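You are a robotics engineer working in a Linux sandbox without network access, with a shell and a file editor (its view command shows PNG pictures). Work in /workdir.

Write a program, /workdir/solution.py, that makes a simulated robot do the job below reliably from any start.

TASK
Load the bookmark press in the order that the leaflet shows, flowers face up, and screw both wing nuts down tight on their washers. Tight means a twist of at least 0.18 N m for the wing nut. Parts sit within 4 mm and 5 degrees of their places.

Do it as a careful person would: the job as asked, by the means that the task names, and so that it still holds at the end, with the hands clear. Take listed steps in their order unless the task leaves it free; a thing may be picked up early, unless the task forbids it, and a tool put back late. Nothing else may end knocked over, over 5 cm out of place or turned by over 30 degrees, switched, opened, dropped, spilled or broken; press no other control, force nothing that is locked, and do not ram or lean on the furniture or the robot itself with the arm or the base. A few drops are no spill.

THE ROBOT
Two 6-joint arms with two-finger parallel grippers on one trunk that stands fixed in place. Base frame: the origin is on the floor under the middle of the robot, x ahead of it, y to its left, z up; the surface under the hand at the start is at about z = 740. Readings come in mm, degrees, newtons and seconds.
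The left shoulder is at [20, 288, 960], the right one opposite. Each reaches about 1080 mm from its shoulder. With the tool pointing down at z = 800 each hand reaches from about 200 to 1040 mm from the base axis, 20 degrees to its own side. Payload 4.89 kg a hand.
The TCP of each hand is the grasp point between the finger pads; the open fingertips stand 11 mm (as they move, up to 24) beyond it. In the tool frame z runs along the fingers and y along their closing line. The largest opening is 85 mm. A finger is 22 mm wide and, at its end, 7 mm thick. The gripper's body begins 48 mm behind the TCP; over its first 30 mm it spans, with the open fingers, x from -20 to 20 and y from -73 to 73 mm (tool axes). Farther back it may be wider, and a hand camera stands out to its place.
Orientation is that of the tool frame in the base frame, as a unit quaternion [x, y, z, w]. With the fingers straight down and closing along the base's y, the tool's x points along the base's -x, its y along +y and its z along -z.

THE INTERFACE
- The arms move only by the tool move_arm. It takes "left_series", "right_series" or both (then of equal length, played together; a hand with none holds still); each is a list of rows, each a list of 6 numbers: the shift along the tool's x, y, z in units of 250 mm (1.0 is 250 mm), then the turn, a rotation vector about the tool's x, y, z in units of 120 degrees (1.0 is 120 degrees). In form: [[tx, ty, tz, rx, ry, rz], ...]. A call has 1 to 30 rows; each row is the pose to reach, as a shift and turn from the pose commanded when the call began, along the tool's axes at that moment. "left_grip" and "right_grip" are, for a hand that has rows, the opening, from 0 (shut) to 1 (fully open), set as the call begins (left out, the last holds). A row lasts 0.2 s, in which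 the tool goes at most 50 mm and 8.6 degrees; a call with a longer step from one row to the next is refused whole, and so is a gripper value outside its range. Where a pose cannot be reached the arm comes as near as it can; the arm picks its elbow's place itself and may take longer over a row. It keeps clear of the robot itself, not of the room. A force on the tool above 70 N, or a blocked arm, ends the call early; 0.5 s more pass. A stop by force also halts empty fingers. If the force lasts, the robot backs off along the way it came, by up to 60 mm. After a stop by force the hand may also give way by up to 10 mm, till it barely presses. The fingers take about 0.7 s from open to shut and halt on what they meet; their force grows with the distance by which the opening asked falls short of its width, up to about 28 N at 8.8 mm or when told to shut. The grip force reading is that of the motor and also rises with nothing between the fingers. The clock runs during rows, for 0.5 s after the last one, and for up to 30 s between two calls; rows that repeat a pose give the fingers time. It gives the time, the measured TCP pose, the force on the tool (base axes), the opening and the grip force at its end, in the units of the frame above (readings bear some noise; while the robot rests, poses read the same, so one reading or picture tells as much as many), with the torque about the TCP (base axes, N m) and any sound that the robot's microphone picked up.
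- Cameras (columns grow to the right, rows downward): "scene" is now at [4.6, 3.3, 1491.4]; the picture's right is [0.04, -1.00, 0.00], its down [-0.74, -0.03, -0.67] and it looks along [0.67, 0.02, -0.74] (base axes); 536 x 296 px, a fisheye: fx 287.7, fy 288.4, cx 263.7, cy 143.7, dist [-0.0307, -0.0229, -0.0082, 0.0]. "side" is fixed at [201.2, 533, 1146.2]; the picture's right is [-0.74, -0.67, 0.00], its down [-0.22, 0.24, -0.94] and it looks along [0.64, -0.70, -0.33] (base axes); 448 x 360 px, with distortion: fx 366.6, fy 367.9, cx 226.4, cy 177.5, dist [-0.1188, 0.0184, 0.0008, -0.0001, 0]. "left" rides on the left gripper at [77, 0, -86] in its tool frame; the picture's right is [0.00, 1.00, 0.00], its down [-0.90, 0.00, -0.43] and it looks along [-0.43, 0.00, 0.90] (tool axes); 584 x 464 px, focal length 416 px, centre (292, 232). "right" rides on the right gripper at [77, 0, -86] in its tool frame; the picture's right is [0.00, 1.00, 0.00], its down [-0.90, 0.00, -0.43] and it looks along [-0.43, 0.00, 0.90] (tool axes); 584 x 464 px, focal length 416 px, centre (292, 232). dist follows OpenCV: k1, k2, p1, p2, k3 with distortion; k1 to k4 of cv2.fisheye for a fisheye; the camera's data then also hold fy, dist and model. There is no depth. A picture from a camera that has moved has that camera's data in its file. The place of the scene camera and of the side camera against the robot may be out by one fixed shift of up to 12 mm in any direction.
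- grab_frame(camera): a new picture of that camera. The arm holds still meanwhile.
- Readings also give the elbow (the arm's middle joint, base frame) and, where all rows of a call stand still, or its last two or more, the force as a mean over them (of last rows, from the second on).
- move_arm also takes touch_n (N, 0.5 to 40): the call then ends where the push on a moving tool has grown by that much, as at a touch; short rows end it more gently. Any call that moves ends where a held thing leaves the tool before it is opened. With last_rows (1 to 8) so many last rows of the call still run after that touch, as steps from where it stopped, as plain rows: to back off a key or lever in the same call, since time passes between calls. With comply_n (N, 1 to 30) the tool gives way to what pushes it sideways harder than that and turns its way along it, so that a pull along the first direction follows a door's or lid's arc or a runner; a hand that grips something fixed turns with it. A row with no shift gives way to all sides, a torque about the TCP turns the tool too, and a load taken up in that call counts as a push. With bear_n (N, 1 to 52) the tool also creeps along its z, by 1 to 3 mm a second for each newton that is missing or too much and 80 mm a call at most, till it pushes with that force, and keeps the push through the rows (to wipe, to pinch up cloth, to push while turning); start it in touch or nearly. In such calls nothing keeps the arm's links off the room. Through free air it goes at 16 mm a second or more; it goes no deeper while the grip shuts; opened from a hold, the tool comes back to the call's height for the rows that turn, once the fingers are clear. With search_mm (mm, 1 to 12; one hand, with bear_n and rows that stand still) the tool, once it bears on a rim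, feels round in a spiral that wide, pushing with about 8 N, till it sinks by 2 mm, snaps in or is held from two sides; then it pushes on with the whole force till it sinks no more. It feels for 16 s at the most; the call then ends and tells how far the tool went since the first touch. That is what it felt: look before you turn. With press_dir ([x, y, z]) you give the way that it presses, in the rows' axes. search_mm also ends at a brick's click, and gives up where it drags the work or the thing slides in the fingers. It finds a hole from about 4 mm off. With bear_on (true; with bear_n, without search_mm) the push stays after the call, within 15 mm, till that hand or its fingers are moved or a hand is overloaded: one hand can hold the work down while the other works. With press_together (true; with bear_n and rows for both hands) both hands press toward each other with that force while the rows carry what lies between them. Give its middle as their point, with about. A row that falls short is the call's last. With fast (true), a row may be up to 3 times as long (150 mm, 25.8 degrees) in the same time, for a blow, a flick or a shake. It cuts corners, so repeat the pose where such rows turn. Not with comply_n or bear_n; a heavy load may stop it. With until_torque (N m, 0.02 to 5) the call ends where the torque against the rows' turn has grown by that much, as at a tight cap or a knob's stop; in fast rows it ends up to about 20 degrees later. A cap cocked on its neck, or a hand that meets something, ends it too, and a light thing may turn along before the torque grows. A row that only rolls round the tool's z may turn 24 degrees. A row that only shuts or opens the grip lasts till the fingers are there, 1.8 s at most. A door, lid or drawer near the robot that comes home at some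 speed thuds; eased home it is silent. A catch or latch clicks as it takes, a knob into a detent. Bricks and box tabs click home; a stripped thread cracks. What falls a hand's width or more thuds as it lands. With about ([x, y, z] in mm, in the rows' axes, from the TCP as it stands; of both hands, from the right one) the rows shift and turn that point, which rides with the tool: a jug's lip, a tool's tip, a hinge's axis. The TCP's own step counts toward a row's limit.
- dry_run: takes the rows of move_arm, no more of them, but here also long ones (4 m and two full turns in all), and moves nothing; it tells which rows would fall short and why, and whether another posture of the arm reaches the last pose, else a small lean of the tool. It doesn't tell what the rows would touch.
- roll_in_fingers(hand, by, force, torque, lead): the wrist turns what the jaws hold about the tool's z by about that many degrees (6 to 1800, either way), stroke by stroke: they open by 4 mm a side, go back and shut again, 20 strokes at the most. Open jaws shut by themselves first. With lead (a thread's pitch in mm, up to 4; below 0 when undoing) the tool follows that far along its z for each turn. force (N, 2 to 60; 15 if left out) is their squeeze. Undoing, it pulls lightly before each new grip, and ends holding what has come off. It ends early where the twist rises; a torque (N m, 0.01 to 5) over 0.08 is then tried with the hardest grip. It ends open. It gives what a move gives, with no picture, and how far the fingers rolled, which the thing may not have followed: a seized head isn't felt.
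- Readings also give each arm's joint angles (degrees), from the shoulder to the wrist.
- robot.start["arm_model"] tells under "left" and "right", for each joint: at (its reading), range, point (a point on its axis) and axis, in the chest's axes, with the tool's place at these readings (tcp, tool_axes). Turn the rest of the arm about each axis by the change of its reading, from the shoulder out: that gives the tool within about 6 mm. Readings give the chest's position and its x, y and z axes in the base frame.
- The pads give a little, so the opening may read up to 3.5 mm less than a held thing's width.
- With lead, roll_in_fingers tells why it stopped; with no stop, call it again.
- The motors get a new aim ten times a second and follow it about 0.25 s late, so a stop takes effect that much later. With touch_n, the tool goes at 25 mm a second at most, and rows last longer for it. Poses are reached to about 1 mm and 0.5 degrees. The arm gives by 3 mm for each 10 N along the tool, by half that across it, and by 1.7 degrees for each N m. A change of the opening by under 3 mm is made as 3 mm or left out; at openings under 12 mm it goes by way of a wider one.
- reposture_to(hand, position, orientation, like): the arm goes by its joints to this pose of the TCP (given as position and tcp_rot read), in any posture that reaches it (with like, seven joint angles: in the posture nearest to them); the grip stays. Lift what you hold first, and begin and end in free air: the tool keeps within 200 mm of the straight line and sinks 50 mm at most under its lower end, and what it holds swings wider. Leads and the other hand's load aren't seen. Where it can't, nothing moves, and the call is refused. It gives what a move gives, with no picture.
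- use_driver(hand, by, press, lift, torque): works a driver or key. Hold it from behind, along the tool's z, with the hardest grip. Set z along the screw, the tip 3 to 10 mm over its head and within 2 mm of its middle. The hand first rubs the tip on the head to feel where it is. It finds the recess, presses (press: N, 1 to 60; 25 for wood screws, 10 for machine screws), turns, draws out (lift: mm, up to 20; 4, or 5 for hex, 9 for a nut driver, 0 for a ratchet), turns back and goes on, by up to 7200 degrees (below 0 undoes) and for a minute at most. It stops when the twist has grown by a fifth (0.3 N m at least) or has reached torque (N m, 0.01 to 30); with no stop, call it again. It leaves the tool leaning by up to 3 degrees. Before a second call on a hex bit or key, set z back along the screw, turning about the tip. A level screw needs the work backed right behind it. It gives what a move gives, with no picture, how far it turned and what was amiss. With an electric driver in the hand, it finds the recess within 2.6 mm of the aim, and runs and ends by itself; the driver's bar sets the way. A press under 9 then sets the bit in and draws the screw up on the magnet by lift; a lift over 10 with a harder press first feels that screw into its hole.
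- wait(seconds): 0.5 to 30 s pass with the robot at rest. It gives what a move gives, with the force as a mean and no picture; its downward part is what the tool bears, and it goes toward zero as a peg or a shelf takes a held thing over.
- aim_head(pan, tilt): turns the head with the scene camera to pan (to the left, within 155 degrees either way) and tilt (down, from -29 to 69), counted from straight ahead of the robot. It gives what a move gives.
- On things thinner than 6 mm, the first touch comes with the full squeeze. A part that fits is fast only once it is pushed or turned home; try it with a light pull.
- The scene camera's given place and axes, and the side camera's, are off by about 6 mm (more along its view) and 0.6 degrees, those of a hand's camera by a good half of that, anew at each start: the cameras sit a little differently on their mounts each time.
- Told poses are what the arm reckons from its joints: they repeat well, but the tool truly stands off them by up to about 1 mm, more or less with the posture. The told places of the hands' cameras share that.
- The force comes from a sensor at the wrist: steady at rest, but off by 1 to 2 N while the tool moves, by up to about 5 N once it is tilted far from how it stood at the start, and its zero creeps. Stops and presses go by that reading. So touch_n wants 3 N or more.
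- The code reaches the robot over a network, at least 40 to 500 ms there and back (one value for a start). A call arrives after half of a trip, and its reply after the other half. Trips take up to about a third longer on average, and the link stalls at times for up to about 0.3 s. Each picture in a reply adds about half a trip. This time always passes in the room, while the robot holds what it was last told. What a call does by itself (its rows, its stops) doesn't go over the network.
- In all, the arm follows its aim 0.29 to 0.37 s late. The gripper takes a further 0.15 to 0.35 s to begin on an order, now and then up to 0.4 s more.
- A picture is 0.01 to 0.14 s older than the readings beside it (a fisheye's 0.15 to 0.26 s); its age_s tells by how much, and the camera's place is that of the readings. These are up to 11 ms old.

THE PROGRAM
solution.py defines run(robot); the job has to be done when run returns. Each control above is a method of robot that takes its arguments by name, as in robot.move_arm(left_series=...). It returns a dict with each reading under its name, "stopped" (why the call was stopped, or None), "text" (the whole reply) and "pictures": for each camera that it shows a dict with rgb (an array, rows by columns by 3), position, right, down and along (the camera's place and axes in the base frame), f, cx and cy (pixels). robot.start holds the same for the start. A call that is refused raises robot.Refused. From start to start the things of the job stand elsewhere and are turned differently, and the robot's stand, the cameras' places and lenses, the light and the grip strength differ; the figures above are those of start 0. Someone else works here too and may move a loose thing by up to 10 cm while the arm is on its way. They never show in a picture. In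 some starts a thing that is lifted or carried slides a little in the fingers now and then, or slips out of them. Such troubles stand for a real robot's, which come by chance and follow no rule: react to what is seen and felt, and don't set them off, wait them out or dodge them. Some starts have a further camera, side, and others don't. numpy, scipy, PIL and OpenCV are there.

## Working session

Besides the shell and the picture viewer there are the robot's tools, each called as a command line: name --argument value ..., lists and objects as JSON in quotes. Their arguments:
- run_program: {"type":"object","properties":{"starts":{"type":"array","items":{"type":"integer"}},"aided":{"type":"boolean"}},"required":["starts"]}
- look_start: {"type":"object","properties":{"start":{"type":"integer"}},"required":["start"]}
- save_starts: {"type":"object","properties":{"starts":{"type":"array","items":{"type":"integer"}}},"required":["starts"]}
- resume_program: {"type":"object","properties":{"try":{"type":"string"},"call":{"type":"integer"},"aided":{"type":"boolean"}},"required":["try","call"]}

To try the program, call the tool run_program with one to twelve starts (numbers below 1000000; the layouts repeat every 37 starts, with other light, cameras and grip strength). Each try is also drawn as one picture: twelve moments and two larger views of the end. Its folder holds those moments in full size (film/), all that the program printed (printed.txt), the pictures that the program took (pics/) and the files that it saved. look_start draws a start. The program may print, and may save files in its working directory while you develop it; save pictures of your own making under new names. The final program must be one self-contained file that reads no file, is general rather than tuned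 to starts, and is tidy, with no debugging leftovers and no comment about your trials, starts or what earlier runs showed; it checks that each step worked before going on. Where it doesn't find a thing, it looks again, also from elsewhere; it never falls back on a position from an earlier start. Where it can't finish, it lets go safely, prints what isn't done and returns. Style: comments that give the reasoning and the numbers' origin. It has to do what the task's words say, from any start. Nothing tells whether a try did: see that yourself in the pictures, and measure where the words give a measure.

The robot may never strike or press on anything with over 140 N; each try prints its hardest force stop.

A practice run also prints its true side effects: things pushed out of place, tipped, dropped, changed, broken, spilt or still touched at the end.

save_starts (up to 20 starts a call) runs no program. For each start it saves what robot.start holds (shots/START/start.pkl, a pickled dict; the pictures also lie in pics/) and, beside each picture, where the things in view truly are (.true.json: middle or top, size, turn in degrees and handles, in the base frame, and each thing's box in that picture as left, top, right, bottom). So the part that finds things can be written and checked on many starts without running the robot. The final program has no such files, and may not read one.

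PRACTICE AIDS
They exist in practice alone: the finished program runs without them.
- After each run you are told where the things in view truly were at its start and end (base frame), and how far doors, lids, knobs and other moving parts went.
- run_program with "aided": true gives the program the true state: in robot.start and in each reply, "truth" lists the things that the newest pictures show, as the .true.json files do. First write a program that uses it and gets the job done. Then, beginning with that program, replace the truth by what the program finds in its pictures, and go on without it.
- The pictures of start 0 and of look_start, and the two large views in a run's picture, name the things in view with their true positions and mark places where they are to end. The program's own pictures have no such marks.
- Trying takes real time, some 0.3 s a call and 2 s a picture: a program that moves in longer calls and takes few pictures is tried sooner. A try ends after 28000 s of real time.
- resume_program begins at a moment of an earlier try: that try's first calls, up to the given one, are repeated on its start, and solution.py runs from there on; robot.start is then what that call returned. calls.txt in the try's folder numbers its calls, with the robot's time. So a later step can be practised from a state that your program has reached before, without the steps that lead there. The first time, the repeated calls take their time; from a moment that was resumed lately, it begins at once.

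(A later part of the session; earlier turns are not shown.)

```bash
cd /workdir && sed -n 2005,2115p solution.py; tail -25 runs/042_start171/calls.txt | cut -c1-260
```

```text
        view = self.look_at_press(hand, end)
        if press.revise(view, end):
            raise Trouble("the stud doesn't carry what it should")
        nut = press.nut(end)
        middle = hand.facing(nut.xy)
        wings = wing_heading(view, press.nut(end, 4).place)[0]
        # The pads are long enough to hold the hub from this one height all its way down.
        pose = make_pose(nut.xy, nut.z + 2.5 + tip_length(GRIP_WIDTH["nut"]),
                         middle + 45 + half_turn(wings - middle - 45))
        hand.travel(raised(pose, 45), opening=WING_ROOM)
        self.hold_press(self.other(hand), -end)
        if hand.feel(pose, step=4):
            raise Trouble("the fingers met something beside the nut")
        # The thread's pitch is 1 mm and the nut takes it 7 mm above the washer: 14 half turns.
        for stroke in range(20):
            # A light push in the first stroke, in case the thread hasn't taken yet.
            if self.turn_nut(hand, pose, middle - 90, {} if stroke else {"bear_n": 4}):
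                break
            hand.roll(-180, 24)
            pose[3] = hand.aim[3]
        else:
            raise Trouble("the nut doesn't come tight")
        height = nut_height(hand.look(), nut)
        if height > 2.5:
            raise Trouble("the nut has jammed above its washer")
        press.fittings[end].append("tight")
        self.let_go()

    def turn_nut(self, hand, pose, last_yaw, push):
        """One stroke: grip, turn as far as this yaw, let go. Returns whether the nut is tight."""
        zero, twist = hand.torque[2], 0.0
        if hand.grip(0, pose) < 10:
            raise Trouble("the nut wasn't gripped")
        # A turning wrist reads up to 0.12 N m off, so a stop only says when to look closer.
        while (twist < TWIST and hand.aim[3] > last_yaw + 1
               and hand.roll(hand.aim[3] - last_yaw, 12, until_torque=0.2, **push)):
            # At rest the reading is true. The hub slips in the pads until the wings bear on them;
            # from there the twist rises by 0.1 N m a degree.
            for _ in range(6):
                hand.roll(2.0 if hand.torque[2] - zero < TWIST / 2 else 1.2, 3)
                if (twist := hand.torque[2] - zero) >= TWIST:
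                    break
        hand.grip(WING_ROOM)
        return twist >= TWIST

    # -- the whole --------------------------------------------------------------------------------
    def let_go(self):
        """Put back what a hand still holds, open the fingers, and raise both hands."""
        for hand in self.hands:
            if hand.held and hand.still_holds():
                self.put_back(hand)
            elif hand.held:
                self.lost, self.goes = (hand, hand.load()), 0
            hand.held = None
            if hand.aim[2] < TRAVEL_Z - 1:
                hand.grip(hand.gap + 14)
                hand.move(raised(hand.aim, TRAVEL_Z - hand.aim[2]), step=15)

    def undone(self):
        """The steps that are still to do, in words."""
        press = self.press
        layers = self.order[len(press.layers):] if self.order else ["all the layers"]
        return [f"put on {kind}" for kind in layers] + [
            words for parts in press.fittings.values()
            for words in ("put on a washer", "put on a wing nut", "tighten it")[len(parts):]]

    def next_step(self):
        """What is to be done now, as a name and a call; None when the job is done."""
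        press, fittings = self.press, self.press.fittings
        if not self.surveyed:
            return "look over the table", self.survey
        if self.order is None:
            return "read the leaflet", self.study_leaflet
        if all("tight" in parts for parts in fittings.values()):
            return None
        if not well_sited(self.bench, self.hands):
            return "bring the press within both hands' reach", self.site_press
        if len(press.layers) < len(self.order):
            kind = self.order[len(press.layers)]
            return f"put on layer {len(press.layers)} ({kind})", lambda: self.load_layer(kind)
        if not all(fittings.values()):
            return "put on a washer", lambda: self.fit("washer")
        for end, parts in fittings.items():
            if parts[-1] == "nut":
                return "tighten a wing nut", lambda: self.tighten(end)
        return "put on a wing nut", lambda: self.fit("nut")


def run(robot):
    job = Job(robot)

    def attempt(name, action):
        try:
            action()
        # A ValueError is that of a fit or a choice that had nothing to work on.
        except (Trouble, robot.Refused, ValueError) as trouble:
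            print(f"While trying to {name}: {trouble}")
            job.surveyed = False

    # A mishap costs two turns, a look and another go, and so may bringing a part within reach.
    # Twenty turns without headway mean that more of them won't help.
    least_left, turns = np.inf, 0
    while (step := job.next_step()) and turns < 20:
        attempt(*step)
        turns += 1
        if job.order and len(job.undone()) < least_left:
            least_left, turns = len(job.undone()), 0
    attempt("let go", job.let_go)
    for hand in job.hands:
        attempt(f"draw the {hand.side} hand back", hand.park)
    print("Not done: " + ", ".join(job.undone()) if job.undone() else "The job is done.")
682 1469.0 s move_arm
683 1471.8 s move_arm
684 1474.5 s move_arm
685 1478.6 s move_arm
686 1481.4 s move_arm
687 1484.1 s move_arm
688 1486.2 s move_arm
689 1490.6 s move_arm
690 1493.1 s move_arm
691 1495.8 s move_arm
692 1498.0 s move_arm
693 1503.2 s move_arm
694 1506.9 s move_arm
695 1509.6 s move_arm
696 1511.7 s move_arm
697 1516.3 s move_arm
698 1517.6 s move_arm
699 1520.4 s move_arm
700 1520.7 s grab_frame
701 1523.4 s move_arm
702 1525.3 s move_arm
703 1527.9 s move_arm
704 1530.4 s move_arm
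705 1534.3 s move_arm
706 1538.5 s move_arm
```

```bash
cd /workdir && grep -nE "^TWIST" -B2 solution.py; cat runs/042_start16[059]/printed.txt
```

```text
1462-# The job
1463-# ---------------------------------------------------------------------------------------------
1464:TWIST = 0.35       # N m: twice what the task asks, as the wrist's reading scatters by 0.03
The leaflet's order: base, white, card, pink, card, blue, card, green, card, board
While trying to put on layer 4 (card): stopped in row 5 (left hand): the held thing left the tool; the commanded pose is now the measured one
While trying to put on layer 5 (blue): the blue doesn't sit in the fingers as it should
While trying to put on a wing nut: stopped in row 3 (right hand): the held thing left the tool; the commanded pose is now the measured one
The job is done.
The leaflet's order: base, white, card, pink, card, blue, card, green, card, board
While trying to bring the press within both hands' reach: the nut has been moved
While trying to put on layer 3 (pink): stopped in row 5 (right hand): the held thing left the tool; the commanded pose is now the measured one
While trying to put on a washer: stopped in row 5 (right hand): the held thing left the tool; the commanded pose is now the measured one
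While trying to put on a wing nut: stopped in row 2 (right hand): the held thing left the tool; the commanded pose is now the measured one
The job is done.
The leaflet's order: base, white, card, pink, card, blue, card, green, card, board
While trying to put on layer 3 (pink): stopped in row 6 (right hand): the held thing left the tool; the commanded pose is now the measured one
While trying to put on a washer: stopped in row 4 (right hand): the held thing left the tool; the commanded pose is now the measured one
The job is done.
```

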